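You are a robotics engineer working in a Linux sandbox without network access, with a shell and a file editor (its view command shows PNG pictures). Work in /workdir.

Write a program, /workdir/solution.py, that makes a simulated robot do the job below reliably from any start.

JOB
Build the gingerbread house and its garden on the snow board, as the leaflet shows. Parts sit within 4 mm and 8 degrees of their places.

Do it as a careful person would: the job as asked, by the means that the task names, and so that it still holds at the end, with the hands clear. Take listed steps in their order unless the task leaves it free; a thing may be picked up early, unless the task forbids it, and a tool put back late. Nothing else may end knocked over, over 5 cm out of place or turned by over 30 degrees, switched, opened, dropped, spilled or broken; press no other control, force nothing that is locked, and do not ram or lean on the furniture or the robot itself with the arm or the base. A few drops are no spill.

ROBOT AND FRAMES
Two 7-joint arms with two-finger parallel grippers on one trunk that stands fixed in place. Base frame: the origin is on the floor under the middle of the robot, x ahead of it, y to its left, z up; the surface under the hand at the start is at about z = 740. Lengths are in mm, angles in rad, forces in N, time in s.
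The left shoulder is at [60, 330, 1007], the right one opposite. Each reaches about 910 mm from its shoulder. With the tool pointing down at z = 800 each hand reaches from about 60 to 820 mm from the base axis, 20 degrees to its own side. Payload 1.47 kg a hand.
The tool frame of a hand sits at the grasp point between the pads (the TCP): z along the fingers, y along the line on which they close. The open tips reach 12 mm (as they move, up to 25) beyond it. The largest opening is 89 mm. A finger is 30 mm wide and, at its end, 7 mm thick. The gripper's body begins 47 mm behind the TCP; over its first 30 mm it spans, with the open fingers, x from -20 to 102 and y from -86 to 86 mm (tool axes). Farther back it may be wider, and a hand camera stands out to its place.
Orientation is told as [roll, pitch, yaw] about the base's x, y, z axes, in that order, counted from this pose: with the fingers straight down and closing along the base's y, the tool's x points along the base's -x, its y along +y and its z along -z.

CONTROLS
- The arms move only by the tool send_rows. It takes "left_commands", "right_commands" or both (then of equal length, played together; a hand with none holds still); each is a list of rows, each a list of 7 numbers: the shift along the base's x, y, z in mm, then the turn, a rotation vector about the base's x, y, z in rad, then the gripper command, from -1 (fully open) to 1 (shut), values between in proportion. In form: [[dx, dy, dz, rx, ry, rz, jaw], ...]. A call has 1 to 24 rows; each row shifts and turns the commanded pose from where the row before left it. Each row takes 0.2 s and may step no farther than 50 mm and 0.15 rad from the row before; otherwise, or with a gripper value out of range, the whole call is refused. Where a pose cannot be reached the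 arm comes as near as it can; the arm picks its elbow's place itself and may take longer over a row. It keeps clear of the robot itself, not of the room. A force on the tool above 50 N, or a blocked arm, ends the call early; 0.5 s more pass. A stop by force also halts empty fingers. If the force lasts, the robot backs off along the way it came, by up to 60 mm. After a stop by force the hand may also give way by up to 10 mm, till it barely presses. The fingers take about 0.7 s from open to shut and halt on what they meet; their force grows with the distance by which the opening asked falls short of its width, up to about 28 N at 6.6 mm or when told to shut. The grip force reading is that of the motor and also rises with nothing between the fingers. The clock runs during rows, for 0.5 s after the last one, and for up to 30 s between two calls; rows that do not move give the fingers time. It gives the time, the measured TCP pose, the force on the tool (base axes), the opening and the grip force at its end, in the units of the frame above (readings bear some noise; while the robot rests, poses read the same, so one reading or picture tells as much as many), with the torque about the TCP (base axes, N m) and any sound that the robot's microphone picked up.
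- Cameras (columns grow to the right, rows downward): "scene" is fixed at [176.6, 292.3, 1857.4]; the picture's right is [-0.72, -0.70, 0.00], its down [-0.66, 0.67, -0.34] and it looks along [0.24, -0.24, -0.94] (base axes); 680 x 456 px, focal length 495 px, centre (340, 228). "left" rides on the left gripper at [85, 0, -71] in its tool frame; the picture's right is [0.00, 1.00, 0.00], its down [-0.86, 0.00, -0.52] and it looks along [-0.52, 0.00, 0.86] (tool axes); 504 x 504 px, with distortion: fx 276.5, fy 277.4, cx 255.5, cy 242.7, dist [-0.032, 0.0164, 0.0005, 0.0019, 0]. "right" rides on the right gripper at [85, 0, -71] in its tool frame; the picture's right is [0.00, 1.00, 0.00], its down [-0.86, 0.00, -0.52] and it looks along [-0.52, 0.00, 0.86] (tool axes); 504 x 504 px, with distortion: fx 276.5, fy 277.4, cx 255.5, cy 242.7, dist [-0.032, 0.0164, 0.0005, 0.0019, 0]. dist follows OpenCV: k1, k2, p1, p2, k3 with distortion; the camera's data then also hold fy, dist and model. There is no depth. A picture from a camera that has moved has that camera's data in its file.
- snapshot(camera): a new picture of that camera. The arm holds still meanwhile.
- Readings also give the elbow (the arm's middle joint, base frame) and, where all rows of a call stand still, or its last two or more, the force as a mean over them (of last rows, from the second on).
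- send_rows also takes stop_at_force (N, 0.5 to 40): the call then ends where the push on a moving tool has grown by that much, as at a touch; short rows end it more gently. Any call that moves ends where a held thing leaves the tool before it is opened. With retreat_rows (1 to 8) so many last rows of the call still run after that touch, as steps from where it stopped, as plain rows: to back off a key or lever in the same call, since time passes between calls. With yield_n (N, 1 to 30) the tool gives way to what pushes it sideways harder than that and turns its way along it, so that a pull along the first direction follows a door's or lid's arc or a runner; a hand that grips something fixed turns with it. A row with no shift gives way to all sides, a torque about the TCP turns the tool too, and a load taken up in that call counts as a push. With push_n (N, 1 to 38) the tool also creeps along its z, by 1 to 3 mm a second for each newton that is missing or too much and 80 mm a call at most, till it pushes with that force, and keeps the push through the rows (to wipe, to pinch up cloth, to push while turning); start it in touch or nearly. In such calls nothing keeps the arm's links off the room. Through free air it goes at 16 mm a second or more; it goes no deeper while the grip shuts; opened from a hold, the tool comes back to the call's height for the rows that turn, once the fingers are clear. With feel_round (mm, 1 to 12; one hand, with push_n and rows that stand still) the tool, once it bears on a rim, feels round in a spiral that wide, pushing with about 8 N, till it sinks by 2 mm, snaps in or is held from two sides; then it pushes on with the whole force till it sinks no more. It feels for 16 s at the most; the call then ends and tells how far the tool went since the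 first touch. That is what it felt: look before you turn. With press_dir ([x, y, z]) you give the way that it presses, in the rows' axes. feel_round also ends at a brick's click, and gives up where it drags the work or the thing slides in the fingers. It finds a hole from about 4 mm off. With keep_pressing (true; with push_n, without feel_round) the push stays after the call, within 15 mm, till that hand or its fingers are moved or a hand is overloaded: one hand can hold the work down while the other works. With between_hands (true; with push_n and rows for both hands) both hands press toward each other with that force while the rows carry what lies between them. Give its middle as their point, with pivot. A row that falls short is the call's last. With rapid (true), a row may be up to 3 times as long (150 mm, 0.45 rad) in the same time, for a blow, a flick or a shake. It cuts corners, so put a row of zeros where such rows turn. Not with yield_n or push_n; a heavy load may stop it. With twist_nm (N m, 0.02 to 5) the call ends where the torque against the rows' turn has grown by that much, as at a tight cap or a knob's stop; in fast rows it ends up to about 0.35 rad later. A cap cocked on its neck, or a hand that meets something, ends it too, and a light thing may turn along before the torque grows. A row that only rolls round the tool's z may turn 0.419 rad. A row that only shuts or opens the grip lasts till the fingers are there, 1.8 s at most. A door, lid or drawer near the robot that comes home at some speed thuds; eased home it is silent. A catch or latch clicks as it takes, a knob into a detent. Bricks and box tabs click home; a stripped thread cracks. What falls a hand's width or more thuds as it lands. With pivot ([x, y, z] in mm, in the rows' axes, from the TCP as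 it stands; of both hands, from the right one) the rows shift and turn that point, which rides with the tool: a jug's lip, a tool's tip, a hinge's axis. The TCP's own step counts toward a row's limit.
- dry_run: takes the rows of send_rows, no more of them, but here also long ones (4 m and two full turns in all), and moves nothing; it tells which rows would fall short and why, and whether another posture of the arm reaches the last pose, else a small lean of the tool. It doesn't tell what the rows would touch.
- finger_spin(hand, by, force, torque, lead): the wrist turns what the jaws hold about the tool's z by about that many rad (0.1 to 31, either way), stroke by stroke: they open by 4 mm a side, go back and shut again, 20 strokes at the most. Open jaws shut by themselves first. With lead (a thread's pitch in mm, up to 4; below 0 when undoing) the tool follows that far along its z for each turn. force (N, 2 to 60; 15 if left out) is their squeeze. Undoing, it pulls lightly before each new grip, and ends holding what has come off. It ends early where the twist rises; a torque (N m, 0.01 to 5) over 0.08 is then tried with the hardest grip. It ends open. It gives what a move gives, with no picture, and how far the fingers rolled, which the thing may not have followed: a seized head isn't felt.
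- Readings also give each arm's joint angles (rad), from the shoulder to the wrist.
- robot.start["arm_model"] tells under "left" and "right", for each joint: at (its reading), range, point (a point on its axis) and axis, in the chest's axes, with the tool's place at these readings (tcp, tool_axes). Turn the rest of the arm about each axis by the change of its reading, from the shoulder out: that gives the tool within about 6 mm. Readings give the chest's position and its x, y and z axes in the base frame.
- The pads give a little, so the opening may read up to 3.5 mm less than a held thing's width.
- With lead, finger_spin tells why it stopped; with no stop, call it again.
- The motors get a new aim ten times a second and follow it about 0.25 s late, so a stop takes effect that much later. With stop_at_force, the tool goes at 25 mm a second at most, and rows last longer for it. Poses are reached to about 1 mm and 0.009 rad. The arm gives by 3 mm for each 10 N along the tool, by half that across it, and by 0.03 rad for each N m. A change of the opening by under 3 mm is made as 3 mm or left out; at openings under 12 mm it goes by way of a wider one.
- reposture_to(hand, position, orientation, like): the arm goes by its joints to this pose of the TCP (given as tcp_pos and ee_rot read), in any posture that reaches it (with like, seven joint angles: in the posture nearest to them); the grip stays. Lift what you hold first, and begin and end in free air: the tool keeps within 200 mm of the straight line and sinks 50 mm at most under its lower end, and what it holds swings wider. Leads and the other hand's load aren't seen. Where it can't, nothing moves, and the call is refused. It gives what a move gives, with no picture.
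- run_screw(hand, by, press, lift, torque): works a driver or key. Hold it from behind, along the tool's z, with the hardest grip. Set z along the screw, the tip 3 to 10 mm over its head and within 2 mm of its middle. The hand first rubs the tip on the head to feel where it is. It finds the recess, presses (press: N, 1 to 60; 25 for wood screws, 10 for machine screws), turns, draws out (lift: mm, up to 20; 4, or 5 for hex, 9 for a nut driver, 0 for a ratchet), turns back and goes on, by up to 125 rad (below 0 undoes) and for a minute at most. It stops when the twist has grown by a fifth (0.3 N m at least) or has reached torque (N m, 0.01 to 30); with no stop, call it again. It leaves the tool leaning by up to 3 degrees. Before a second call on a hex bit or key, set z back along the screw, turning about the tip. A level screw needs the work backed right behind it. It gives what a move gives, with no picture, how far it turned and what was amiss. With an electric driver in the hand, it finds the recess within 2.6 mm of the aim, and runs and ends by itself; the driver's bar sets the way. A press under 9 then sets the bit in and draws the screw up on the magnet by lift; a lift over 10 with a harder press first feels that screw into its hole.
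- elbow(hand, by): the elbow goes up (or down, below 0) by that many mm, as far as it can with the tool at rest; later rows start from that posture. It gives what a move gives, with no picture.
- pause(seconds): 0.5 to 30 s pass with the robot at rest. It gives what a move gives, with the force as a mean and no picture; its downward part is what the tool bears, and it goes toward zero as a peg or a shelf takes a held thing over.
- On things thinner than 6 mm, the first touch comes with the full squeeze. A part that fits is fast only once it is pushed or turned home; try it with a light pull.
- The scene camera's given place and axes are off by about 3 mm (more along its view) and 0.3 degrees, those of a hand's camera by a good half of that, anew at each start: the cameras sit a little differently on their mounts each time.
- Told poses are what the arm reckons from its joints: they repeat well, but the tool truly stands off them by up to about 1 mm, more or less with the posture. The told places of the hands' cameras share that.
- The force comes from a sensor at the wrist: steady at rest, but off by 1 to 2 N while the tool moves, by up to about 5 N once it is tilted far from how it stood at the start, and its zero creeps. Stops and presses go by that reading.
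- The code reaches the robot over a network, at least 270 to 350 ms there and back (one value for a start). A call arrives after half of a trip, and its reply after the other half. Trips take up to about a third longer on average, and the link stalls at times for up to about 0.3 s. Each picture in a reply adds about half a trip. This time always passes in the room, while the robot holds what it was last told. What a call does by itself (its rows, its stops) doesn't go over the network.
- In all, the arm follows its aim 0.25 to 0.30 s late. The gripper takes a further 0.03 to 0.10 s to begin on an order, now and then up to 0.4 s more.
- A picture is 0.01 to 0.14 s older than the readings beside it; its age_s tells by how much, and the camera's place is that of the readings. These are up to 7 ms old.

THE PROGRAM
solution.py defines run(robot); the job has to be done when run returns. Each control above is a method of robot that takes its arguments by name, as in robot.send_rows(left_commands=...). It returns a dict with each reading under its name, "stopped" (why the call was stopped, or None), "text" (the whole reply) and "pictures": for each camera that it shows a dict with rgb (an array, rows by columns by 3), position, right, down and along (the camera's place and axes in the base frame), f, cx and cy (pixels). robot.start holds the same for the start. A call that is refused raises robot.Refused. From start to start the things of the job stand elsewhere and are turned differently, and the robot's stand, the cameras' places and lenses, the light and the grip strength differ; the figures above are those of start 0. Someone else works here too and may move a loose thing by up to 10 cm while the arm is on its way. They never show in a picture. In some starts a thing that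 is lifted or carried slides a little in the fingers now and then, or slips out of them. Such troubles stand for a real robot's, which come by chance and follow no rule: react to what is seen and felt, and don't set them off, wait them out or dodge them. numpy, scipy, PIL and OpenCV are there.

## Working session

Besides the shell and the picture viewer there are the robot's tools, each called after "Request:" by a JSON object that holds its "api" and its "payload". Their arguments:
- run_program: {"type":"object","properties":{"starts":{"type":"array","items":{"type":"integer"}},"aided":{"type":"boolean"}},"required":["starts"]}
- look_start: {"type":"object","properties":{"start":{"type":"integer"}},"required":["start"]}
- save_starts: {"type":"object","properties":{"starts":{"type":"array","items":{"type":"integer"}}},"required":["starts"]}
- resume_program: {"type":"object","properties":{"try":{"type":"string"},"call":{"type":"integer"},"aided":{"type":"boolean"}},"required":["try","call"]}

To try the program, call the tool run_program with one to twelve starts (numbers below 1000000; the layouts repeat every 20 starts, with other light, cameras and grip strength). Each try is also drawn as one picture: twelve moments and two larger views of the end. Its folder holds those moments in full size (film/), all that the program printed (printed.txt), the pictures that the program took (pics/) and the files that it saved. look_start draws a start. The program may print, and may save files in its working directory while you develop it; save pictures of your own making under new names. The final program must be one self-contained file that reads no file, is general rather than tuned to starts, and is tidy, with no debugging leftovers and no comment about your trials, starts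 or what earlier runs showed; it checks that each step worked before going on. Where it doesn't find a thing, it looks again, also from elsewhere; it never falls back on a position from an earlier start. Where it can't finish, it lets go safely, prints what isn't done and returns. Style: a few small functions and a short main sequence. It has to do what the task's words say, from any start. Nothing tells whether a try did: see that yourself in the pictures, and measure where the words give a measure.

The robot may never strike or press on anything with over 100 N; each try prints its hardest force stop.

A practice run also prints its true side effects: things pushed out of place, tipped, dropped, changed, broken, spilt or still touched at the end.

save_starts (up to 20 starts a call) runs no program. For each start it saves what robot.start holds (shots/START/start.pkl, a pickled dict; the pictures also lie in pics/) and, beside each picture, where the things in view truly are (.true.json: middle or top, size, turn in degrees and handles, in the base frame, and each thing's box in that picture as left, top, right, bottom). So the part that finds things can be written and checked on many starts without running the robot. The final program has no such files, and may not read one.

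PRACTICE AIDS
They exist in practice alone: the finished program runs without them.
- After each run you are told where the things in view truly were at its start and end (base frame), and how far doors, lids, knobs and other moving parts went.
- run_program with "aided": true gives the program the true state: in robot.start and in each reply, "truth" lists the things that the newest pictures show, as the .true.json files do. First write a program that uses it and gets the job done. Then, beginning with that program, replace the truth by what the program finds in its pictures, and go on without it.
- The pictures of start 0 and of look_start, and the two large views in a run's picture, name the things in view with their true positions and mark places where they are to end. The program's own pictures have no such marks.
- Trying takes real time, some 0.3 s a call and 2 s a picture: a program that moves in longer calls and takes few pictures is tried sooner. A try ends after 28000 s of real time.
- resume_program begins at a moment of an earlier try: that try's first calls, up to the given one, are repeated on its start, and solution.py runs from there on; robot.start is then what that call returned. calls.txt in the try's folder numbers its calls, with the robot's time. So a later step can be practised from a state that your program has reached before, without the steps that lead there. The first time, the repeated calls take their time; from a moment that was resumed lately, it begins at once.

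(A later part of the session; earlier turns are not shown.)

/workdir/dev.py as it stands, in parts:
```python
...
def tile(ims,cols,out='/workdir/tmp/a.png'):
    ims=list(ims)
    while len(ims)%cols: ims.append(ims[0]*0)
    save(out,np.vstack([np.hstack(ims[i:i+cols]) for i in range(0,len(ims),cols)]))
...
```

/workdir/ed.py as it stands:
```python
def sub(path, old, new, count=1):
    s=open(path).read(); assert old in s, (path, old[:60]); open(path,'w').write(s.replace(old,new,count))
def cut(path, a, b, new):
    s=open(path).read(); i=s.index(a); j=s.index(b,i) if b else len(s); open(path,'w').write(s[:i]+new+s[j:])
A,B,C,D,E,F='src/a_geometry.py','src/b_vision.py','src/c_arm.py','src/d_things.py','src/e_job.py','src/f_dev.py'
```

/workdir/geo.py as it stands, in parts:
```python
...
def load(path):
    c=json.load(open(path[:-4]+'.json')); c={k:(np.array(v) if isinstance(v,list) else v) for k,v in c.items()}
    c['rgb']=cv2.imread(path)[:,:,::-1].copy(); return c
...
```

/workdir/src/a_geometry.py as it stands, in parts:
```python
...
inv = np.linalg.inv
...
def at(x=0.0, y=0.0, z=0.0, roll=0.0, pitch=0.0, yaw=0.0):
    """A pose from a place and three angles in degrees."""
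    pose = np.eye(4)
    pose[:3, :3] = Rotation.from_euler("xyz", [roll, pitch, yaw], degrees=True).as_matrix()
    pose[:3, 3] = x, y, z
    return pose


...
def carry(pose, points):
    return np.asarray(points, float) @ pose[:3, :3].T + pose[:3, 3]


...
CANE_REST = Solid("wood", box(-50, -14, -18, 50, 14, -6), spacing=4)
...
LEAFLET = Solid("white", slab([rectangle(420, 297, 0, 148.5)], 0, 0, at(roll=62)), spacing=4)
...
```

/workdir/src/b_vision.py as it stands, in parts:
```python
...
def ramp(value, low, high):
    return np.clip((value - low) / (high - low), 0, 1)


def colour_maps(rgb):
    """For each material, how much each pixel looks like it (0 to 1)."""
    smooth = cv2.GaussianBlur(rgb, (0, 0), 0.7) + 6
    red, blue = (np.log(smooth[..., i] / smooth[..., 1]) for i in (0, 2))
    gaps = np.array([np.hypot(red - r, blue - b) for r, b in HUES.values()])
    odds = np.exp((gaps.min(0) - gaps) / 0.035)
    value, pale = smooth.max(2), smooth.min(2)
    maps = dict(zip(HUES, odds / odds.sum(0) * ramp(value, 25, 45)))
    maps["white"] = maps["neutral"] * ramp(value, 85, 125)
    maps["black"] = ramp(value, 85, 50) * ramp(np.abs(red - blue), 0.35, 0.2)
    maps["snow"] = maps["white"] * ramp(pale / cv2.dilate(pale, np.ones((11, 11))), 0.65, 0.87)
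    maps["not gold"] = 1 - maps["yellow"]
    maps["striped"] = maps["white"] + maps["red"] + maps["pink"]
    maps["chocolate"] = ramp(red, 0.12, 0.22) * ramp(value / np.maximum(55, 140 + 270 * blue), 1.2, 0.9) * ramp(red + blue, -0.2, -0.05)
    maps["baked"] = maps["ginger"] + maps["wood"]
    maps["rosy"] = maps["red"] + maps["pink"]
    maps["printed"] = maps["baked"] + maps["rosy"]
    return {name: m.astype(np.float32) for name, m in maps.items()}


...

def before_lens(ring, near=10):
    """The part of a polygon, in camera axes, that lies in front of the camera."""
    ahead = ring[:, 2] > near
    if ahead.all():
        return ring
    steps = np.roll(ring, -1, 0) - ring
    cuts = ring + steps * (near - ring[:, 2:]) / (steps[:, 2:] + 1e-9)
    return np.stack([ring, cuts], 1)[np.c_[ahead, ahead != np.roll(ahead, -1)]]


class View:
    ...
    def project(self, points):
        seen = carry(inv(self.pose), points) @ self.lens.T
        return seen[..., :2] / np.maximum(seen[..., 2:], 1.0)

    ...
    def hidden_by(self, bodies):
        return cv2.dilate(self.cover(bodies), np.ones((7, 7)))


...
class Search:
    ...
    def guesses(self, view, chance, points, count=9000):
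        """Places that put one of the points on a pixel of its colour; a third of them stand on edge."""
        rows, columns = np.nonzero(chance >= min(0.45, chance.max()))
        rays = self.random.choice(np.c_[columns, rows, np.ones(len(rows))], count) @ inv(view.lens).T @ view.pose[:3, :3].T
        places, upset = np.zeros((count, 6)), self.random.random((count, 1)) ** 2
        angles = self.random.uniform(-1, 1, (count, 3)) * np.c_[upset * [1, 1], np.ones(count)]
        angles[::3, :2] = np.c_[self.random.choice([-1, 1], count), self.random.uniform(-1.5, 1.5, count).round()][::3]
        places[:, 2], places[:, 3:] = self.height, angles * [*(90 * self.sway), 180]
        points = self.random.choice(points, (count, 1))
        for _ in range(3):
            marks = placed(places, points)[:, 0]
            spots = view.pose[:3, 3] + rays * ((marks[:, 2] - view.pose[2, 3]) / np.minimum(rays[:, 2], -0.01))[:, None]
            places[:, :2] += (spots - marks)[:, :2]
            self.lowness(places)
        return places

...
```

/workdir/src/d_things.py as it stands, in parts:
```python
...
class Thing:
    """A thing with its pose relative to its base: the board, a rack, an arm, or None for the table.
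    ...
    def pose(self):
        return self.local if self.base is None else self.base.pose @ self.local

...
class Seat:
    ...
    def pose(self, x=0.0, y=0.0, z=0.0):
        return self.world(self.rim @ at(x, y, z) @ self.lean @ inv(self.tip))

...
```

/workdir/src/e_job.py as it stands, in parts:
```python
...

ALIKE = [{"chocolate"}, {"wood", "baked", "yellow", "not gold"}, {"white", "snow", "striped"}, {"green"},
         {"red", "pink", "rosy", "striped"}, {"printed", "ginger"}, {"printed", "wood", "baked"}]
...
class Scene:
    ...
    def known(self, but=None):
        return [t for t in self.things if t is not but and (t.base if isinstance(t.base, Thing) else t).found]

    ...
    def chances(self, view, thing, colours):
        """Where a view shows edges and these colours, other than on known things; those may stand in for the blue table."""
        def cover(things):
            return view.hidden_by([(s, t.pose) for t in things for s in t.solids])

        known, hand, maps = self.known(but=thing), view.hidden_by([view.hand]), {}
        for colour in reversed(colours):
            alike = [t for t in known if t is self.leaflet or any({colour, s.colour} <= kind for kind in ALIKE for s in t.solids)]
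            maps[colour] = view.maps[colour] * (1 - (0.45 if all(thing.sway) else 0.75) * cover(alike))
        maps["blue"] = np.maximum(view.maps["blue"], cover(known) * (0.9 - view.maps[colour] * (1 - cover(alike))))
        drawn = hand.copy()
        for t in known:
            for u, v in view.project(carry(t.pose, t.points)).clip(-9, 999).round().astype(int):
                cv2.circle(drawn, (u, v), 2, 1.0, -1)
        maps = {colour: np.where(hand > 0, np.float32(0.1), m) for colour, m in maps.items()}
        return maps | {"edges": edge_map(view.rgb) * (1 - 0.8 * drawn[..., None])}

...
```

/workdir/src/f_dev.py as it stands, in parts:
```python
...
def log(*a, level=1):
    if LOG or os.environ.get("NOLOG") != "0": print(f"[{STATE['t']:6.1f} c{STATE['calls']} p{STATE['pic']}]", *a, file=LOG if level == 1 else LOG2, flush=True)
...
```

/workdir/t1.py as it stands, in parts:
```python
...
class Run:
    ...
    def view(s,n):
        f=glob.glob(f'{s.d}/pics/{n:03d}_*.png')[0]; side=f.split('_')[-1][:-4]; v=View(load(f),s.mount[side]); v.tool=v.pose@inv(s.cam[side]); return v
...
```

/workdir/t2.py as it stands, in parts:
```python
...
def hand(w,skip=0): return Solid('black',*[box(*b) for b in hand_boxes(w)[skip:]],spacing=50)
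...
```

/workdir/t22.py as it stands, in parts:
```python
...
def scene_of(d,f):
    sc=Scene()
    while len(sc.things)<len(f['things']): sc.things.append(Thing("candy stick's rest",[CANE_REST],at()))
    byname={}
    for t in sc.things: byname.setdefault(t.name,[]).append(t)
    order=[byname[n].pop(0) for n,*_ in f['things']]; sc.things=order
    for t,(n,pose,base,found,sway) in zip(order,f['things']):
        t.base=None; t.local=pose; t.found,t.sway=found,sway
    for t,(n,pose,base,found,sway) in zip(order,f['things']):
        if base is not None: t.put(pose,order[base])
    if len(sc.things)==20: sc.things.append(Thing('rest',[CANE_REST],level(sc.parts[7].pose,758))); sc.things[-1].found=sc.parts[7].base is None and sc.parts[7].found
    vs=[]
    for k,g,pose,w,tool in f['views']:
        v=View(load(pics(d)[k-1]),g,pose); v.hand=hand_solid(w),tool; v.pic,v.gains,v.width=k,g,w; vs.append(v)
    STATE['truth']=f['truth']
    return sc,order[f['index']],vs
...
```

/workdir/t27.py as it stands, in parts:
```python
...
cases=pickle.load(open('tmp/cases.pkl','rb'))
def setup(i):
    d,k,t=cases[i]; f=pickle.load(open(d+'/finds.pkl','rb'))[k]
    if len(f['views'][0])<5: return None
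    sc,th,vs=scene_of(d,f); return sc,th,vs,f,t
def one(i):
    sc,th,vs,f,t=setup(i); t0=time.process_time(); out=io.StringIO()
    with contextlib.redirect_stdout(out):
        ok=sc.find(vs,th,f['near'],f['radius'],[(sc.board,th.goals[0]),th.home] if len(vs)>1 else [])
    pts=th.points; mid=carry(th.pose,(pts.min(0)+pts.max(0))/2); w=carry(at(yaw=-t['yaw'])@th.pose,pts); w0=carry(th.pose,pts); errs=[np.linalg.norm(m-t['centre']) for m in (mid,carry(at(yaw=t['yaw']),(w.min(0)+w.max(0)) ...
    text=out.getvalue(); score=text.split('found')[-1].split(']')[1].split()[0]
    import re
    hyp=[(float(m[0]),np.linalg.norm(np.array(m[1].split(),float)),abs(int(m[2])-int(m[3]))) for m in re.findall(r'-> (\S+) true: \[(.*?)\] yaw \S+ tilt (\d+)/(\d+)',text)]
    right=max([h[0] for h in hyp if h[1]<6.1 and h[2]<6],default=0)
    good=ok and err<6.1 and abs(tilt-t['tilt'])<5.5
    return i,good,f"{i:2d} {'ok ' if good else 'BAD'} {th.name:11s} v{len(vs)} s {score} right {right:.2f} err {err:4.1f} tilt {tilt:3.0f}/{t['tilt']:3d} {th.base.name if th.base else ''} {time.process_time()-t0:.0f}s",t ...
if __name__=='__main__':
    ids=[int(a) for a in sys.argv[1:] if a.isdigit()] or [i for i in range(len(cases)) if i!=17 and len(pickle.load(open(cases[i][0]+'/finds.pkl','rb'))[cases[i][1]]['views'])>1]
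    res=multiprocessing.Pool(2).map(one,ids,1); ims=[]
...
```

```bash
cd /workdir && export OMP_NUM_THREADS=1; python3 t26.py | tail -n +78 | cut -c1-110; python3 - <<'E'
from ed import *
cut(E,'''        def cover(things):
            return view.hidden_by''','''        drawn = hand.copy()''','''        known, hand, maps = self.known(but=thing), view.hidden_by([view.hand]), {}
        bodies = sorted(((s, t.pose) for t in known for s in t.solids), key=lambda body: carry(body[1], body[0].middle)[2])
        topmost = np.max([0 * hand, *(rank * view.cover([body]) for rank, body in enumerate(bodies, 1))], 0)
        for colour in reversed(colours):
            ranks = [rank for rank, (s, _) in enumerate(bodies, 1) if s is LEAFLET or any({colour, s.colour} <= kind for kind in ALIKE)]
            alike = widened(np.isin(topmost, ranks))
            maps[colour] = view.maps[colour] * (1 - (0.45 if all(thing.sway) else 0.75) * alike)
        maps["blue"] = np.maximum(view.maps["blue"], widened(topmost > 0) * (0.9 - view.maps[colour] * (1 - alike)))
''')
sub(B,'return cv2.dilate(self.cover(bodies), np.ones((7, 7)))','return widened(self.cover(bodies))')
sub(B,'def before_lens(','''def widened(mask):
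    return cv2.dilate(np.float32(mask), np.ones((7, 7)))


def before_lens(''')
E
python3 t27.py
```

```text
77 024_start160 9 gable [5, 6, 7] [562.0, 92.0, 767.0] 79.0 88
78 024_start160 10 gable [10, 11, 12] [541.0, -489.0, 743.0] 135.0 90
79 024_start160 11 gable [19, 20, 21] [394.0, 100.0, 816.0] 88.0 0
80 024_start160 12 side wall [24, 25, 26] [438.0, 55.0, 791.0] 178.0 0
81 024_start160 13 side wall [29, 30, 31] [441.0, 142.0, 791.0] 178.0 0
82 024_start161 9 gable [9, 10, 11] [405.0, -68.0, 816.0] -84.0 0
83 024_start161 10 side wall [14, 15, 16] [455.0, -107.0, 790.0] 6.0 0
84 024_start161 11 side wall [19, 20, 21] [446.0, -22.0, 791.0] 6.0 0
85 024_start162 9 gable [5, 6, 7] [546.0, 49.0, 766.0] 85.0 88
86 024_start162 10 side wall [23, 24, 25] [433.0, 94.0, 791.0] 178.0 0
87 024_start162 11 door [28, 29, 30] [343.0, 54.0, 763.0] -80.0 90
88 024_start163 9 door [21, 22, 23] [444.0, -16.0, 763.0] 102.0 90
89 024_start163 10 roof panel [30, 31, 32] [508.0, 151.0, 754.0] 173.0 170
90 024_start164 9 side wall [13, 14, 15] [496.0, 51.0, 791.0] -174.0 0
91 024_start164 10 side wall [16, 17, 18] [532.0, 35.0, 790.0] -171.0 0
92 024_start164 21 roof panel [56, 57, 58] [537.0, -3.0, 809.0] 8.0 60
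93 024_start164 22 roof panel [65, 66, 67] [500.0, 236.0, 753.0] -175.0 172
94 024_start165 9 gable [9, 10, 11] [464.0, 39.0, 816.0] -90.0 0
95 024_start165 10 door [22, 23, 24] [454.0, 55.0, 792.0] 96.0 29
96 024_start165 15 door [36, 37, 38] [450.0, 50.0, 775.0] 90.0 60
97 024_start165 35 roof panel [98, 99, 100] [492.0, 200.0, 755.0] -168.0 180
98 024_start166 9 side wall [17, 18, 19] [479.0, -102.0, 791.0] -8.0 0
99 024_start166 10 door [22, 23, 24] [574.0, -108.0, 763.0] -145.0 90
100 024_start166 11 roof panel [32, 33, 34] [471.0, -137.0, 810.0] -8.0 65
101 024_start166 13 roof panel [38, 39, 40] [469.0, -155.0, 803.0] -8.0 44
102 024_start167 9 gable [4, 5, 6] [467.0, 25.0, 763.0] -76.0 90
103 024_start167 10 lower tree [41, 42, 43] [408.0, 122.0, 781.0] 94.0 15
104 024_start167 11 upper tree [54, 55, 56] [409.0, 118.0, 795.0] 1.0 0
105 024_start167 12 upper tree [58, 59, 60] [477.0, -332.0, 761.0] -91.0 90
106 024_start167 13 fence [67, 68, 69] [366.0, 89.0, 763.0] 106.0 90
107 024_start167 18 red lollipop [86, 87, 88] [282.0, 29.0, 748.0] 160.0 78
108 024_start168 9 gable [8, 9, 10] [422.0, 90.0, 806.0] 97.0 48
109 024_start168 10 lower tree [45, 46, 47] [454.0, 215.0, 782.0] -83.0 16
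110 024_start168 11 upper tree [58, 59, 60] [387.0, 209.0, 777.0] -173.0 108
111 024_start168 12 upper tree [61, 62, 63] [392.0, 234.0, 763.0] 109.0 90
112 024_start168 13 upper tree [65, 66, 67] [642.0, 81.0, 743.0] 45.0 90
113 024_start168 14 upper tree [70, 71, 72] [380.0, 378.0, 743.0] 47.0 90
114 024_start168 15 fence [83, 84, 85] [500.0, 193.0, 768.0] 97.0 72
115 024_start168 16 yellow lollipop [99, 100, 101] [551.0, 162.0, 755.0] -5.0 106
116 024_start168 19 yellow lollipop [108, 109, 110] [562.0, 187.0, 748.0] 23.0 78
117 024_start168 20 yellow lollipop [112, 113, 114] [577.0, 84.0, 750.0] -34.0 86
118 024_start169 9 side wall [12, 13, 14] [700.0, 293.0, 763.0] -71.0 90
119 024_start169 10 side wall [15, 16, 17] [709.0, 314.0, 763.0] -73.0 90
120 024_start169 11 side wall [19, 20, 21] [581.0, 441.0, 743.0] 135.0 90
121 024_start169 12 side wall [26, 27, 28] [483.0, -107.0, 810.0] -163.0 90
122 024_start169 13 side wall [35, 36, 37] [467.0, -112.0, 810.0] -163.0 90
123 024_start169 14 side wall [39, 40, 41] [427.0, -423.0, 743.0] -1.0 90
124 024_start169 15 door [50, 51, 52] [620.0, -240.0, 777.0] -90.0 0
125 024_start169 24 roof panel [78, 79, 80] [454.0, -306.0, 751.0] 143.0 0
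126 024_start169 25 lower tree [95, 96, 97] [471.0, 103.0, 781.0] 107.0 15
127 024_start169 26 upper tree [112, 113, 114] [537.0, -118.0, 795.0] 18.0 0
128 024_start170 9 lower tree [41, 42, 43] [418.0, -111.0, 763.0] 99.0 90
129 024_start170 10 upper tree [52, 53, 54] [421.0, 112.0, 795.0] -174.0 0
130 024_start170 11 fence [61, 62, 63] [385.0, 75.0, 763.0] 103.0 90
131 024_start171 9 roof panel [24, 25, 26] [322.0, -140.0, 751.0] -89.0 0
132 024_start171 10 upper tree [49, 50, 51] [492.0, 85.0, 795.0] -90.0 0
133 024_start171 11 upper tree [54, 55, 56] [265.0, 90.0, 795.0] -88.0 0
134 024_start171 12 red lollipop [71, 72, 73] [418.0, 144.0, 783.0] -83.0 35multiprocessing.pool.RemoteTraceback: 
"""
Traceback (most recent call last):
  File "/workdir/t27.py", line 12, in one
    sc,th,vs,f,t=setup(i); t0=time.process_time(); out=io.StringIO()
                 ~~~~~^^^
  File "/workdir/t27.py", line 10, in setup
    sc,th,vs=scene_of(d,f); return sc,th,vs,f,t
             ~~~~~~~~^^^^^
  File "/workdir/t22.py", line 13, in scene_of
    order=[byname[n].pop(0) for n,*_ in f['things']]; sc.things=order
           ~~~~~~^^^
KeyError: "candy stick's rest"
"""

The above exception was the direct cause of the following exception:

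Traceback (most recent call last):
  File "/workdir/t27.py", line 24, in <module>
    res=multiprocessing.Pool(2).map(one,ids,1); ims=[]
KeyError: "candy stick's rest"
```

```bash
cd /workdir && export OMP_NUM_THREADS=1; python3 - <<'E'
from ed import *
sub('t22.py','''    while len(sc.things)<len(f['things']): sc.things.append(Thing("candy stick's rest",[CANE_REST],at()))''','''    sc.things+=[Thing("candy stick's rest",[CANE_REST],at()) for n,*_ in f['things'] if 'rest' in n]''')
sub('t22.py',"if len(sc.things)==20:","if not any('rest' in t.name for t in sc.things):")
sub('t27.py',"[(sc.board,th.goals[0]),th.home]","[(sc.board,min([p.goals[0] for p in sc.parts if p.name==th.name and th.name=='roof panel'] or th.goals[:1],key=lambda g:np.hypot(*((sc.board.pose@g)[:2,3]-f['near'])))),th.home]")
sub('t27.py',"if i!=17 and","if i not in (17,91,89,93,97) and")
E
timeout 570 python3 t27.py
```

```text
 1 BAD door        v2 s 0.25 right 0.24 err  8.7 tilt 113/ 90  4s
22 BAD gable       v3 s 0.10 right 0.00 err 216.0 tilt  90/ 21  8s
32 BAD lower tree  v3 s 0.30 right 0.00 err  6.3 tilt  19/ 18  7s
35 BAD upper tree  v3 s 0.39 right 0.38 err  4.3 tilt 108/114  7s
37 BAD upper tree  v3 s 0.38 right 0.38 err  6.8 tilt  48/ 42  7s
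48 BAD fence       v3 s 0.34 right 0.00 err  3.7 tilt  67/ 73  7s
61 BAD door        v3 s 0.21 right 0.00 err 16.0 tilt  48/ 64  6s
68 BAD door        v3 s 0.13 right 0.04 err 69.4 tilt  90/  0  6s
92 BAD roof panel  v3 s 0.26 right 0.23 err  7.8 tilt  59/ 60  9s
95 BAD door        v3 s 0.17 right 0.00 err 52.2 tilt 149/ 29  5s
96 BAD door        v3 s 0.13 right 0.00 err 66.6 tilt  90/ 60  6s
106 BAD fence       v3 s 0.21 right 0.00 err 14.8 tilt  37/ 90  6s
114 BAD fence       v3 s 0.39 right 0.00 err  4.1 tilt  79/ 72  6s
115 BAD yellow lollipop v3 s 0.45 right 0.00 err  3.9 tilt  93/106  6s
117 BAD yellow lollipop v3 s 0.71 right 0.00 err  1.3 tilt  77/ 86  7s
122 BAD side wall   v3 s 0.22 right 0.00 err  7.3 tilt  90/ 90  7s
130 BAD fence       v3 s 0.12 right 0.00 err 51.7 tilt  90/ 90  7s
134 BAD red lollipop v3 s 0.18 right 0.00 err  2.5 tilt  51/ 35  6s
103 of 121 scores [0.17, 0.17, 0.18, 0.21, 0.21, 0.22, 0.22, 0.22] time 7.1
```

```bash
cd /workdir && export OMP_NUM_THREADS=1; python3 t27.py v 106 130 | sed 's/  */ /g' | cut -c1-200; cat t36.py; python3 t36.py 106 130 95
```

```text
 find fence None [343.9 81.8 756. -36.8 -0.2 -79.1] like [0.81 0.51 0.65] sharp [0.86 0.46 0.48] shares [0.63 0.38 0.34] -> 0.21 true: [-2.9 14.3 -2.5] yaw 5 tilt 90/37
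 find fence None [474.8 261.5 786.8 137.9 0.6 104.5] like [0.72 0.69 0.65] sharp [0.62 0.39 0.55] shares [0.53 0.29 0.1 ] -> 0.06 true: [-139.5 -127.1 -102.8] yaw 2 tilt 90/138
 find fence None [ 463.4 255.3 793.2 -132.1 -0.6 -75.9] like [0.72 0.56 0.64] sharp [0.87 0.38 0.78] shares [0.48 0.38 0.46] -> 0.09 true: [ 137.3 114. -100.8] yaw 2 tilt 90/132
 find fence None [463.2 256.1 793.2 132.3 1. 103.7] like [0.72 0.53 0.62] sharp [0.89 0.4 0.77] shares [0.48 0.36 0.44] -> 0.09 true: [-138.9 -114.2 -99.2] yaw 2 tilt 90/132
 find fence None [494.8 229.8 788.5 145.2 5.6 -66.8] like [0.7 0.5 0.46] sharp [0.58 0.57 0.51] shares [0.43 0.17 0.2 ] -> 0.05 true: [ 81. 132.6 91.7] yaw -7 tilt 90/145
 find fence None [ 507.4 259.1 798.4 -173.4 0.7 104. ] like [0.72 0.72 0.72] sharp [0.42 0.56 0.83] shares [0.39 0.23 0.37] -> 0.06 true: [-130.3 -172.9 35.4] yaw 2 tilt 90/173
 find fence None [345.5 82.4 754.1 -30.1 5.4 -75.5] like [0.84 0.52 0.69] sharp [0.9 0.42 0.52] shares [0.59 0.33 0.28] -> 0.18 true: [-2. 14.2 -3.7] yaw 1 tilt 90/30
 find fence None [472.6 254. 800.6 177.4 4.7 102.6] like [0.71 0.43 0.71] sharp [0.52 0.4 0.87] shares [0.46 0.16 0.59] -> 0.08 true: [-134.3 -142.1 20.4] yaw 3 tilt 90/175
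 find fence None [ 473.5 252.7 799.2 -177.9 -2.2 -76.8] like [0.71 0.45 0.71] sharp [0.48 0.38 0.85] shares [0.43 0.14 0.56] -> 0.08 true: [133.3 143.5 14.1] yaw 3 tilt 90/177
 find fence None [ 469.8 265.3 800.6 -178.1 -3.9 -77. ] like [0.71 0.42 0.71] sharp [0.54 0.41 0.87] shares [0.44 0.14 0.58] -> 0.08 true: [145.5 142.4 20.9] yaw 3 tilt 90/176
 find fence None [370.9 89.6 754.3 -37.6 -1.6 99.5] like [0.76 0.45 0.7 ] sharp [0.37 0.37 0.41] shares [0.17 0.26 0.19] -> 0.03 true: [ 0.5 -1.4 -12.1] yaw 7 tilt 90/38
 find fence snow board [346.7 88.3 746.3 -0.6 -0. -88.4] like [0.6 0.41 0.66] sharp [0.42 0.41 0.4 ] shares [0.12 0.53 0.4 ] -> 0.06 true: [-0.1 19.1 -5.1] yaw 14 tilt 90/1
 find fence garden rack [ 469.9 -227.8 745.8 -0. -0.1 -90.2] like [0.45 0.27 0.64] sharp [0.42 0.5 0.59] shares [0. 0. 0.12] -> 0.01 true: [ 0.1 40.1 1.2] yaw 0 tilt 0/0
 found fence None [343.9 81.8 756. -36.8 -0.2 -79.1] 0.21 true: [-2.9 14.3 -2.5] yaw 5 tilt 90/37
106 BAD fence v3 s 0.21 right 0.00 err 14.8 tilt 37/ 90 7s
 find fence None [ 539.6 232.9 792.9 -160.7 -0.4 -84.4] like [0.72 0.68 0.72] sharp [0.68 0.9 0.83] shares [0.59 0.37 0.52] -> 0.12 true: [141.9 169.9 -48.8] yaw 7 tilt 90/161
 find fence None [525.8 224. 787.8 116. 1.3 95.9] like [0.72 0.72 0.71] sharp [0.66 0.44 0.83] shares [0.59 0.24 0.65] -> 0.12 true: [-133.2 -93.1 -149.3] yaw 7 tilt 90/116
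 find fence None [523.8 247.1 787. 127.3 0.6 95.7] like [0.72 0.71 0.72] sharp [0.57 0.37 0.77] shares [0.33 0.24 0.29] -> 0.05 true: [-157.1 -114.4 -130.1] yaw 7 tilt 90/127
 find fence None [545.3 222.2 760.9 90. -0. 95.9] like [0.69 0.63 0.66] sharp [0.57 0.75 0.69] shares [0.38 0.53 0.48] -> 0.09 true: [-129.8 2. -196.7] yaw 7 tilt 90/90
 find fence None [545.4 222.3 760.9 89.9 0.1 95.9] like [0.69 0.62 0.67] sharp [0.57 0.74 0.69] shares [0.38 0.53 0.5 ] -> 0.09 true: [-130. 2.3 -196.7] yaw 7 tilt 90/90
 find fence None [ 539.5 236.3 800.4 -168.7 -0.7 -84.3] like [0.71 0.67 0.71] sharp [0.78 0.91 1.17] shares [0.57 0.36 0.5 ] -> 0.12 true: [144.7 174.2 -16.6] yaw 7 tilt 90/169
 find fence None [539.5 236.1 800.6 168.7 0.3 95.7] like [0.7 0.68 0.7 ] sharp [0.8 0.87 1.16] shares [0.56 0.36 0.5 ] -> 0.11 true: [-144.6 -174.1 -17.9] yaw 7 tilt 90/169
 find fence None [544.5 239.7 763.4 111.8 -1. 96.2] like [0.72 0.68 0.71] sharp [0.62 0.62 0.86] shares [0.54 0.32 0.47] -> 0.08 true: [-146.6 -63.6 -186.4] yaw 7 tilt 90/112
 find fence None [540.9 222.8 800.9 169.6 -1. 95.8] like [0.7 0.67 0.67] sharp [0.8 0.88 1. ] shares [0.56 0.37 0.47] -> 0.10 true: [-132. -173.6 -17.6] yaw 7 tilt 90/170
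 find fence None [546. 222.6 763.5 102.8 -0.6 96.1] like [0.7 0.67 0.68] sharp [0.55 0.75 0.68] shares [0.56 0.44 0.58] -> 0.08 true: [-129.7 -38. -193.5] yaw 7 tilt 90/103
 find fence None [558. 226.6 785. 116.8 0.1 -83.4] like [0.69 0.68 0.7 ] sharp [0.4 0.44 0.54] shares [0.54 0.09 0.51] -> 0.06 true: [130.8 66. 156.7] yaw 6 tilt 90/117
 find fence snow board [364.9 77.8 747.3 0.1 -0. -84.1] like [0.53 0.41 0.56] sharp [0.43 0.38 0.52] shares [0.12 0.54 0.27] -> 0.04 true: [ 4.9 19.7 -6.3] yaw 7 tilt 90/0
 find fence garden rack [ 600.1 -289.2 746.5 -0.1 -0.2 -103.5] like [0.02 0.02 0.67] sharp [0.4 0.4 0.35] shares [0. 0. 0.1] -> 0.01 true: [-0.4 39.9 0.5] yaw -0 tilt 0/0
 found fence None [525.8 224. 787.8 116. 1.3 95.9] 0.12 true: [-133.2 -93.1 -149.3] yaw 7 tilt 90/116
130 BAD fence v3 s 0.12 right 0.00 err 51.7 tilt 90/ 90 8s
0 of 2 scores [] time 7.5
from t27 import *
ims=[]
for i in map(int,sys.argv[1:]):
    sc,th,vs,f,t=setup(i)
    for v in vs:
        c=np.clip(v.project(np.array(t['centre'])),60,443).astype(int); m=sc.chances(v,th,[th.solids[0].colour,'blue'])
        for im in (v.rgb*1.6,np.dstack([m[th.solids[0].colour],np.hypot(*m['edges'].transpose(2,0,1)),m['blue']*.6])*255):
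            ims.append(cv2.resize(up(im[c[1]-60:c[1]+60,c[0]-60:c[0]+60].clip(0,255)),(260,260),interpolation=cv2.INTER_NEAREST))
tile(ims,6)
```

View /workdir/tmp/a.png

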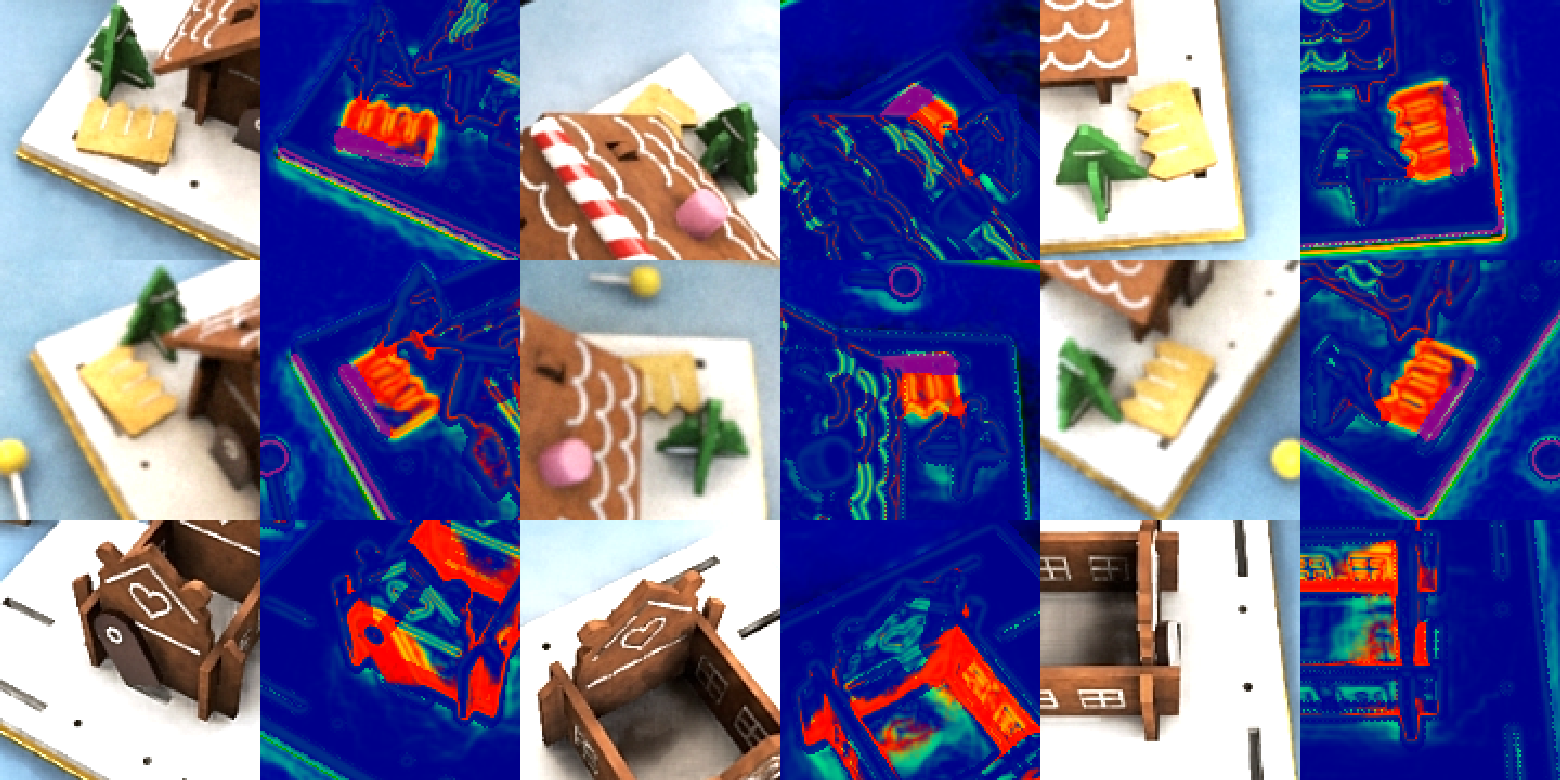

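```bash
cd /workdir && export OMP_NUM_THREADS=1; python3 - <<'E'
from ed import *
sub(E,'rank * view.cover([body])','rank * binary_fill_holes(view.cover([body]))')
sub(B,'''        rays = self.random.choice(np.c_[columns, rows, np.ones(len(rows))], count) @ inv(view.lens).T @ view.pose[:3, :3].T
''','''        weights = np.float64(chance[rows, columns]) ** 4 + 1e-9
        pixels = self.random.choice(np.c_[columns, rows, np.ones(len(rows))], count, p=weights / weights.sum())
        rays = pixels @ inv(view.lens).T @ view.pose[:3, :3].T
''')
E
python3 t27.py 106 130 114 48 22 122 | cut -c1-200
cat > t39.py <<'E'
from t27 import *
ims=[]
for i in map(int,sys.argv[1:]):
    sc,th,vs,f,t=setup(i)
    for v in vs[:3]:
        c=np.clip(v.project(np.array(t['centre'])),60,443).astype(int)
        smooth = cv2.GaussianBlur(v.rgb, (0, 0), 0.7) + 6
        red, blue = (np.log(smooth[..., i] / smooth[..., 1]) for i in (0, 2)); value=smooth.max(2)
        m=ramp(red,0.12,0.22)*ramp(value,135,105)
        col=cv2.applyColorMap((ramp(blue/np.maximum(red,.1),-1.4,-0.2)*255).astype(np.uint8),cv2.COLORMAP_JET)[...,::-1]*m[...,None]
        for im in (v.rgb*1.6,col):
            ims.append(cv2.resize(up(im[c[1]-60:c[1]+60,c[0]-60:c[0]+60].clip(0,255)),(240,240),interpolation=cv2.INTER_NEAREST))
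tile(ims,6)
E
python3 t39.py 1 61 68 95 96 88
```

```text
106 ok  fence       v3 s 0.43 right 0.43 err  3.3 tilt  88/ 90  8s
130 BAD fence       v3 s 0.26 right 0.00 err  3.4 tilt  75/ 90  8s
114 BAD fence       v3 s 0.57 right 0.50 err  3.6 tilt  65/ 72  9s
48 BAD fence       v3 s 0.28 right 0.27 err  3.7 tilt  64/ 73  8s
22 BAD gable       v3 s 0.13 right 0.00 err 216.0 tilt  90/ 21  9s
122 ok  side wall   v3 s 0.29 right 0.29 err  2.3 tilt  90/ 90  8s
2 of 6 scores [0.29, 0.43] time 8.3
```

View /workdir/tmp/a.png

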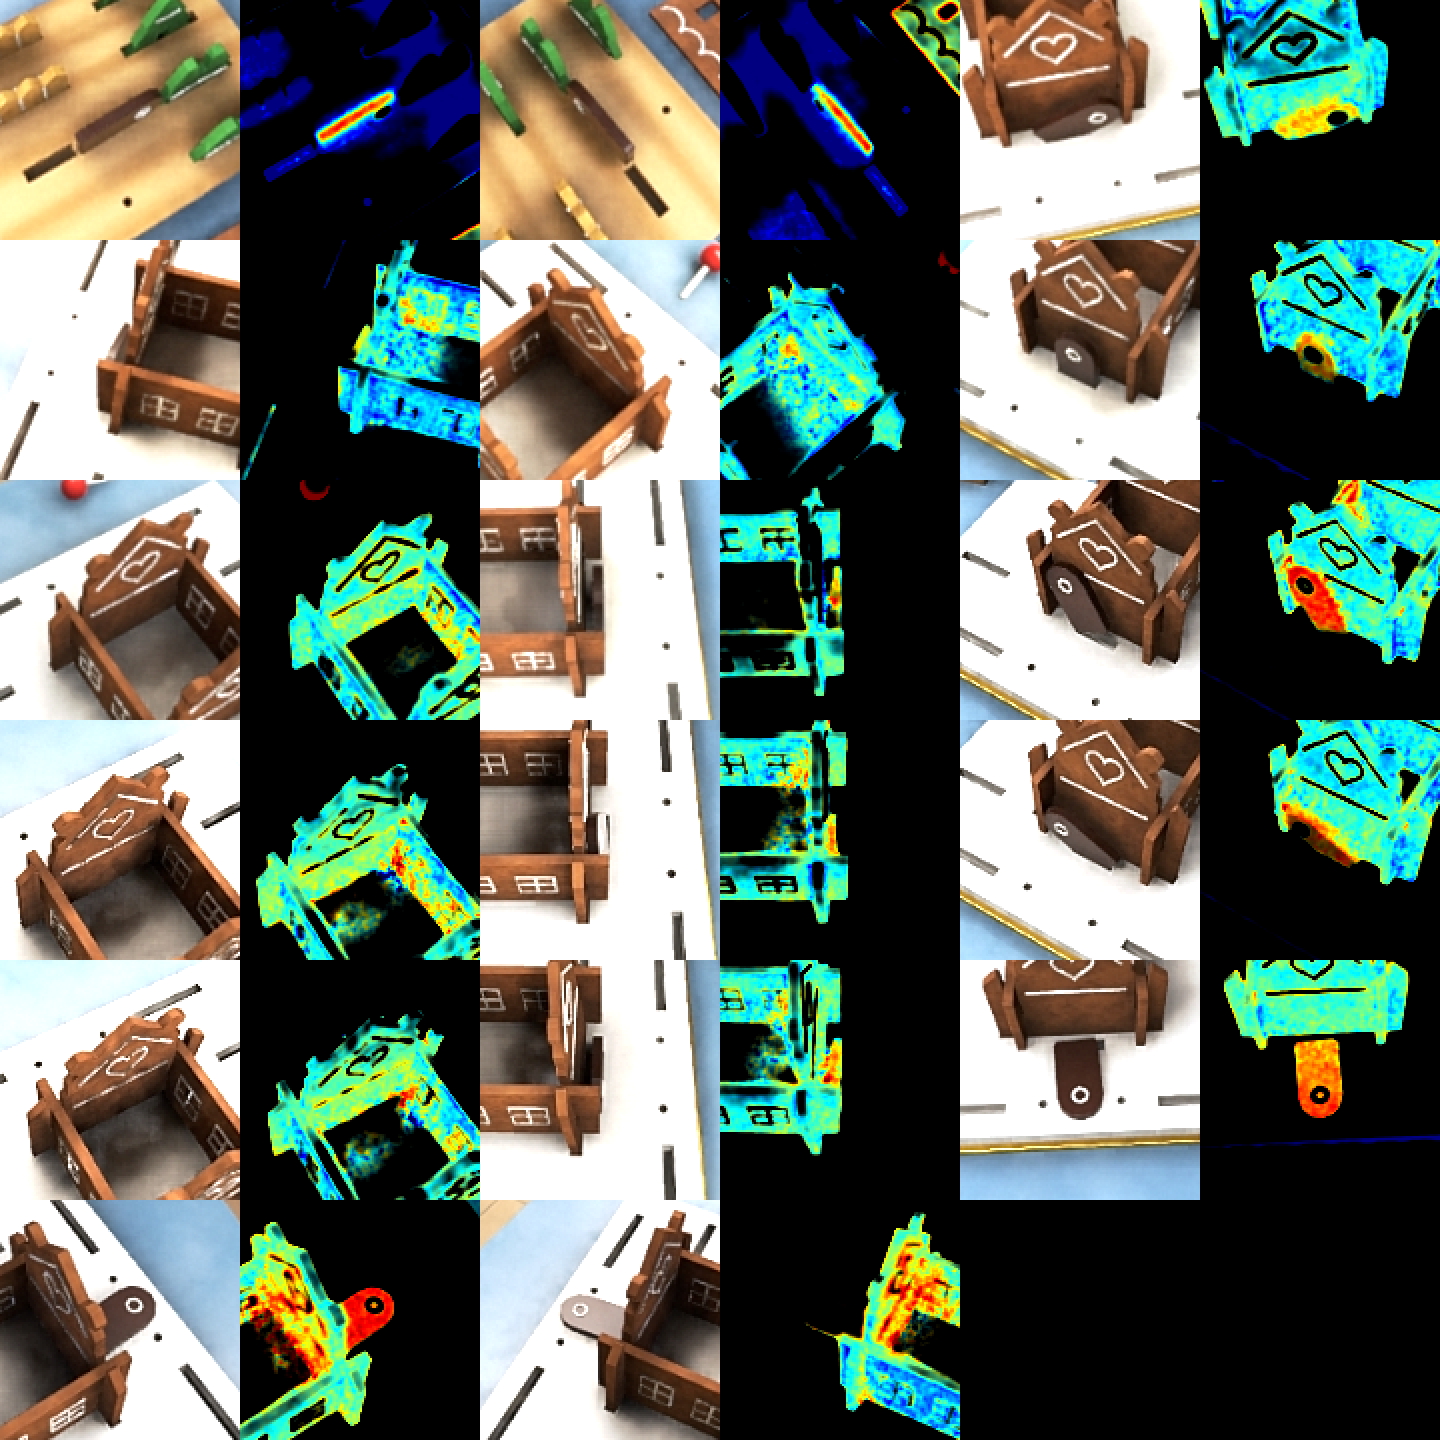

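```bash
cd /workdir && export OMP_NUM_THREADS=1; python3 - <<'E'
from ed import *
cut(B,'    maps["chocolate"] =','    maps["baked"]','''    maps["chocolate"] = ramp(red, 0.12, 0.22) * ramp(value, 135, 105) * ramp(blue / np.maximum(red, 0.1), -1, -0.6)
''')
E
python3 - <<'E'
import pickle
c=pickle.load(open('/workdir/tmp/cases.pkl','rb')); print(*[i for i,x in enumerate(c) if 'door' in x[2]['name']])
E
python3 t27.py 1 61 67 68 87 88 95 96 99 124 $(python3 -c "
import pickle
c=pickle.load(open('/workdir/tmp/cases.pkl','rb')); print(*[i for i,x in enumerate(c) if 'door' in x[2]['name'] and i<60 and i!=1])"); cat t32.py | head -30
```

```text
1 2 24 30 40 49 53 54 55 56 60 61 67 68 87 88 95 96 99 124
 1 ok  door        v2 s 0.25 right 0.25 err  1.4 tilt  90/ 90  5s
61 BAD door        v3 s 0.15 right 0.00 err 60.6 tilt  90/ 64  7s
67 ok  door        v3 s 0.38 right 0.38 err  4.9 tilt   9/  9  7s
68 BAD door        v3 s 0.12 right 0.05 err 69.4 tilt  90/  0  7s
87 ok  door        v3 s 0.92 right 0.92 err  2.5 tilt  90/ 90  8s
88 ok  door        v3 s 0.62 right 0.62 err  1.5 tilt  90/ 90  7s
95 BAD door        v3 s 0.19 right 0.00 err 18.9 tilt  34/ 29  7s
96 BAD door        v3 s 0.10 right 0.00 err 66.6 tilt  90/ 60  6s
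99 ok  door        v3 s 0.76 right 0.76 err  1.6 tilt  90/ 90  7s
124 BAD door        v3 s 0.12 right 0.12 err 69.1 tilt  90/  0  8s
 2 BAD door        v1 s 0.18 right 0.00 err 85.3 tilt  90/ 90  2s
24 ok  door        v3 s 0.19 right 0.19 err  0.8 tilt  69/ 67  7s
30 ok  door        v3 s 0.70 right 0.70 err  2.6 tilt  90/ 90  7s
40 ok  door        v3 s 0.77 right 0.77 err  0.2 tilt  90/ 90  7s
49 ok  door        v3 s 0.22 right 0.22 err  2.3 tilt  90/ 90  7s
53 BAD door        v3 s 0.16 right 0.11 err 75.3 tilt  90/ 69  7s
54 BAD door        v1 s 0.18 right 0.00 err 12.2 tilt  90/ 69  2s
55 ok  door        v1 s 0.30 right 0.30 err  3.4 tilt  90/ 90  3s
56 ok  door        v3 s 0.23 right 0.23 err  3.1 tilt  91/ 90  8s
11 of 19 scores [0.19, 0.22, 0.23, 0.25, 0.3, 0.38, 0.62, 0.7] time 6.3
from dev import *
for d in sorted(glob.glob('runs/021_*'))+sorted(glob.glob('runs/022_*')):
    R=[r for r in pickle.load(open(d+'/records.pkl','rb')) if r['name']=='door' and not r['foot']]; P=pics(d); out=[]
    for r in R[:3]:
        f=P[r['pic']-1]; side='left' if 'left' in f else 'right'
        g=white_balance(load([p for p in P if side in p][0])['rgb'])
        v=View(load(f),g,r['view']); v.hand=hand_solid(46),r['tool']
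        o=outline(v,DOOR,r['prior'],v.hidden_by([v.hand]),761)
        m,sh=fit([o],level(r['prior'],r['prior'][2,3]),IN_SLOT)
        out.append(f"p{r['pic']} old {r['dots'][:,2].mean():.2f} new {sh:.2f} chocolate {sample(v.maps['chocolate'],v.project(carry(r['pose'],DOOR.inside[DOOR.inside[:,2]>16]))).mean():.2f} d {apart(m@r['prior'],r['pose'])[0]:.1f}")
    if out: print(d[5:],' | '.join(out))
```

```bash
cd /workdir && export OMP_NUM_THREADS=1; python3 - <<'E'
from ed import *
cut(B,'    maps["chocolate"] =','    maps["baked"]','''    maps["chocolate"] = ramp(red, 0.12, 0.22) * ramp(value, 135, 105) * ramp(red + blue, -0.15, 0.0)
    maps["surely chocolate"] = maps["chocolate"] * ramp(blue / np.maximum(red, 0.1), -0.9, -0.6)
''')
sub(E,'ALIKE = [{"chocolate"},','ALIKE = [{"chocolate", "ginger"},')
sub(E,'''            maps[colour] = view.maps[colour] * (1 - (0.45 if all(thing.sway) else 0.75) * alike)
''','''            maps[colour] = np.where(alike > 0, view.maps.get("surely " + colour, (0.55 if all(thing.sway) else 0.25) * view.maps[colour]), view.maps[colour])
''')
E
python3 t27.py 1 61 67 68 87 88 95 96 99 124 24 30 40 49 53 56 60; python3 t27.py v 68 95 | sed 's/  */ /g' | cut -c1-190
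```

```text
 1 ok  door        v2 s 0.26 right 0.26 err  2.6 tilt  90/ 90  5s
61 BAD door        v3 s 0.19 right 0.00 err 65.0 tilt 141/ 64  8s
67 BAD door        v3 s 0.46 right 0.43 err  5.1 tilt   2/  9  7s
68 BAD door        v3 s 0.14 right 0.11 err 69.4 tilt  90/  0  7s
87 ok  door        v3 s 0.96 right 0.96 err  2.5 tilt  90/ 90  6s
88 ok  door        v3 s 0.68 right 0.68 err  1.5 tilt  90/ 90  6s
95 BAD door        v3 s 0.30 right 0.00 err 12.5 tilt  30/ 29  7s
96 BAD door        v3 s 0.12 right 0.00 err 66.6 tilt  90/ 60  6s
99 ok  door        v3 s 0.80 right 0.80 err  1.6 tilt  90/ 90  6s
124 ok  door        v3 s 0.39 right 0.39 err  0.2 tilt   1/  0 garden rack 6s
24 ok  door        v3 s 0.32 right 0.32 err  0.5 tilt  70/ 67  6s
30 ok  door        v3 s 0.85 right 0.85 err  2.5 tilt  90/ 90  6s
40 ok  door        v3 s 1.02 right 1.02 err  0.4 tilt  90/ 90  6s
49 ok  door        v3 s 0.23 right 0.23 err  2.3 tilt  90/ 90  6s
53 BAD door        v3 s 0.28 right 0.00 err  3.0 tilt  88/ 69  6s
56 ok  door        v3 s 0.23 right 0.23 err  3.0 tilt  92/ 90  6s
60 ok  door        v3 s 0.32 right 0.32 err  2.3 tilt   1/  0 garden rack 6s
11 of 17 scores [0.23, 0.23, 0.26, 0.32, 0.32, 0.39, 0.68, 0.8] time 6.2
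 find door None [ 432.5 116.9 797.7 -178.5 55.9 96.7] like [0.48 0.53 0.71] sharp [0.54 0.5 0.54] shares [0.31 0. 0.91] -> 0.14 true: [0.7 0.1 4.2] yaw -1 tilt 0/124
 find door None [ 434.1 103.3 827.7 -178.7 18.8 96.3] like [0.51 0.53 0.67] sharp [0.49 0.64 0.55] shares [0.43 0. 0.71] -> 0.10 true: [ 2.4 0.4 21.7] yaw -0 tilt 0/161
 find door None [ 438. 66.5 796.5 -162.8 -67.8 75.2] like [0.45 0.49 0.49] sharp [0.58 0.45 0.53] shares [0.39 0. 0.58] -> 0.05 true: [-9.2 -0.4 -2.1] yaw 21 tilt 0/111
 find door None [471.9 78.7 854. 55.7 -11.2 -93.3] like [0.25 0.34 0.26] sharp [0.41 0.44 0.36] shares [0.27 0.33 0.21] -> 0.01 true: [-22.7 -81.4 -40.2] yaw 9 tilt 0/56
 find door None [ 434.5 103.8 881.9 -118.3 -7. -92.4] like [0.25 0.36 0.26] sharp [0.43 0.26 0.58] shares [0.3 0.21 0.39] -> 0.01 true: [ 2. 91.9 20.7] yaw 8 tilt 0/118
 find door None [ 435.6 79.6 798.5 -165.2 29.7 -85.3] like [0.74 0.51 0.52] sharp [0.72 0.42 0.43] shares [0.39 0. 0.63] -> 0.09 true: [ 2. 5.6 -8.2] yaw 1 tilt 0/147
 find door None [457.9 108.5 744.7 27.4 25.8 -84.1] like [0.75 0.43 0.48] sharp [0.62 0.37 0.33] shares [0. 0.21 0.47] -> 0.00 true: [ 0.8 -4.8 14.6] yaw 0 tilt 0/37
 find door None [ 434.1 74.6 796.7 -177.2 -36.1 76. ] like [0.71 0.46 0.55] sharp [0.64 0.49 0.44] shares [0.43 0. 0.44] -> 0.07 true: [ 0.4 -1.5 -6.4] yaw 20 tilt 0/144
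 find door None [ 433.1 110.8 794.5 -178.8 50. 96.4] like [0.55 0.61 0.74] sharp [0.51 0.46 0.58] shares [0.34 0. 0.85] -> 0.13 true: [-1.5 0. -2.7] yaw -0 tilt 0/130
 find door None [ 434.3 99.2 808.6 -179.2 7.8 95.4] like [0.62 0.54 0.68] sharp [0.49 0.43 0.65] shares [0.43 0. 0.89] -> 0.13 true: [-5.9 0.2 1.7] yaw 1 tilt 0/172
 find door None [438. 61.5 795.8 178.4 52.4 -85.3] like [0.48 0.49 0.52] sharp [0.55 0.32 0.65] shares [0.43 0. 0.71] -> 0.08 true: [-2.7 -0.2 2.8] yaw 1 tilt 0/128
 find door snow board [431.9 88. 747.2 -3. -0.1 -84.2] like [0.56 0.52 0.57] sharp [0.57 0.33 0.53] shares [0.43 0. 0.64] -> 0.11 true: [-0.7 1.5 0.9] yaw 0 tilt 0/3
 find door garden rack [ 568.6 -146.6 746.2 0.1 -0. -90.3] like [0.17 0.14 0.14] sharp [0.36 0.37 0.46] shares [0.21 0. 0.17] -> 0.00 true: [-234.9 -134.7 2.1] yaw 6 tilt 0/0
 found door None [ 432.5 116.9 797.7 -178.5 55.9 96.7] 0.14 true: [0.7 0.1 4.2] yaw -1 tilt 0/124
68 BAD door v3 s 0.14 right 0.11 err 69.4 tilt 90/ 0 7s
 find door None [430.9 19.5 793.1 48.5 46.1 116.2] like [0.71 0.38 0.24] sharp [0.69 0.49 0.41] shares [0.37 0. 0.22] -> 0.07 true: [ 15.8 -13. 7.1] yaw -20 tilt 29/63
 find door None [475. 11.1 820. -41.3 -36.3 -74.4] like [0.38 0.7 0.49] sharp [0.52 0.48 0.42] shares [0.38 0.51 0.44] -> 0.06 true: [-55.2 -10.2 -31.2] yaw -10 tilt 29/53
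 find door None [ 511.2 53.3 858.2 -144.5 26.1 58.3] like [0.56 0.62 0.36] sharp [0.41 0.45 0.34] shares [0.43 0.36 0.16] -> 0.03 true: [ 3.4 1.5 57.4] yaw 38 tilt 29/137
 find door None [429.9 62.2 832.6 45.4 36.9 75.5] like [0.51 0.16 0.35] sharp [0.37 0.42 0.4 ] shares [0.18 0.19 0.25] -> 0.01 true: [ 23.6 -41.2 -35.3] yaw 20 tilt 29/56
 find door None [450.2 43.9 869.9 -54.4 -42.7 -88.8] like [0.31 0.18 0.4 ] sharp [0.46 0.42 0.45] shares [0.39 0.22 0.5 ] -> 0.02 true: [-60.9 42.8 -55.7] yaw 5 tilt 29/65
 find door None [460.2 49.6 752.8 8.1 27.7 98.9] like [0.93 0.62 0.49] sharp [0.83 0.47 0.38] shares [0. 0. 0.] -> 0.00 true: [-12.7 10.5 6.5] yaw -3 tilt 29/29
 find door None [457.2 53. 749.6 -12.1 -31.7 -75.2] like [0.8 0.62 0.5 ] sharp [0.57 0.5 0.41] shares [0.5 0. 0.23] -> 0.10 true: [ 20. -10.3 6.2] yaw -9 tilt 29/34
 find door None [456.2 45.5 756.1 -11.2 -28.3 -79.8] like [0.86 0.61 0.52] sharp [0.83 0.49 0.39] shares [0.83 0. 0.56] -> 0.30 true: [ 8.4 -7.5 5.5] yaw -4 tilt 29/30
 find door None [453.7 38.1 765.5 26.3 53.7 115.1] like [0.8 0.6 0.58] sharp [0.66 0.58 0.47] shares [0.47 0. 0.59] -> 0.12 true: [-12.4 5.7 -1.6] yaw -19 tilt 29/58
 find door None [ 462.9 71.1 801.8 -170.4 25.5 96.8] like [0.88 0.65 0.57] sharp [0.76 0.49 0.38] shares [0.72 0. 0.51] -> 0.25 true: [ -9.2 -8. -13.1] yaw -1 tilt 29/153
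 find door None [460.5 77.6 756.3 -5.6 -27.8 93.6] like [0.85 0.59 0.62] sharp [0.46 0.4 0.44] shares [0.3 0. 0.76] -> 0.07 true: [-2.9 3.8 12.5] yaw 2 tilt 29/28
 find door snow board [449.9 38.2 748.1 -1.4 -0. -89.7] like [0.66 0.52 0.16] sharp [0.46 0.39 0.4 ] shares [0.24 0. 0.34] -> 0.03 true: [-16.8 3.1 14. ] yaw 6 tilt 29/1
 find door garden rack [ 523.5 -219.7 747.1 0.2 0.2 -65.3] like [0.15 0.21 0.14] sharp [0.44 0.46 0.5 ] shares [0.22 0.08 0.25] -> 0.00 true: [-278.7 51.7 13.9] yaw -19 tilt 29/0
 found door None [456.2 45.5 756.1 -11.2 -28.3 -79.8] 0.30 true: [ 8.4 -7.5 5.5] yaw -4 tilt 29/30
95 BAD door v3 s 0.30 right 0.00 err 12.5 tilt 30/ 29 7s
0 of 2 scores [] time 7.0
```

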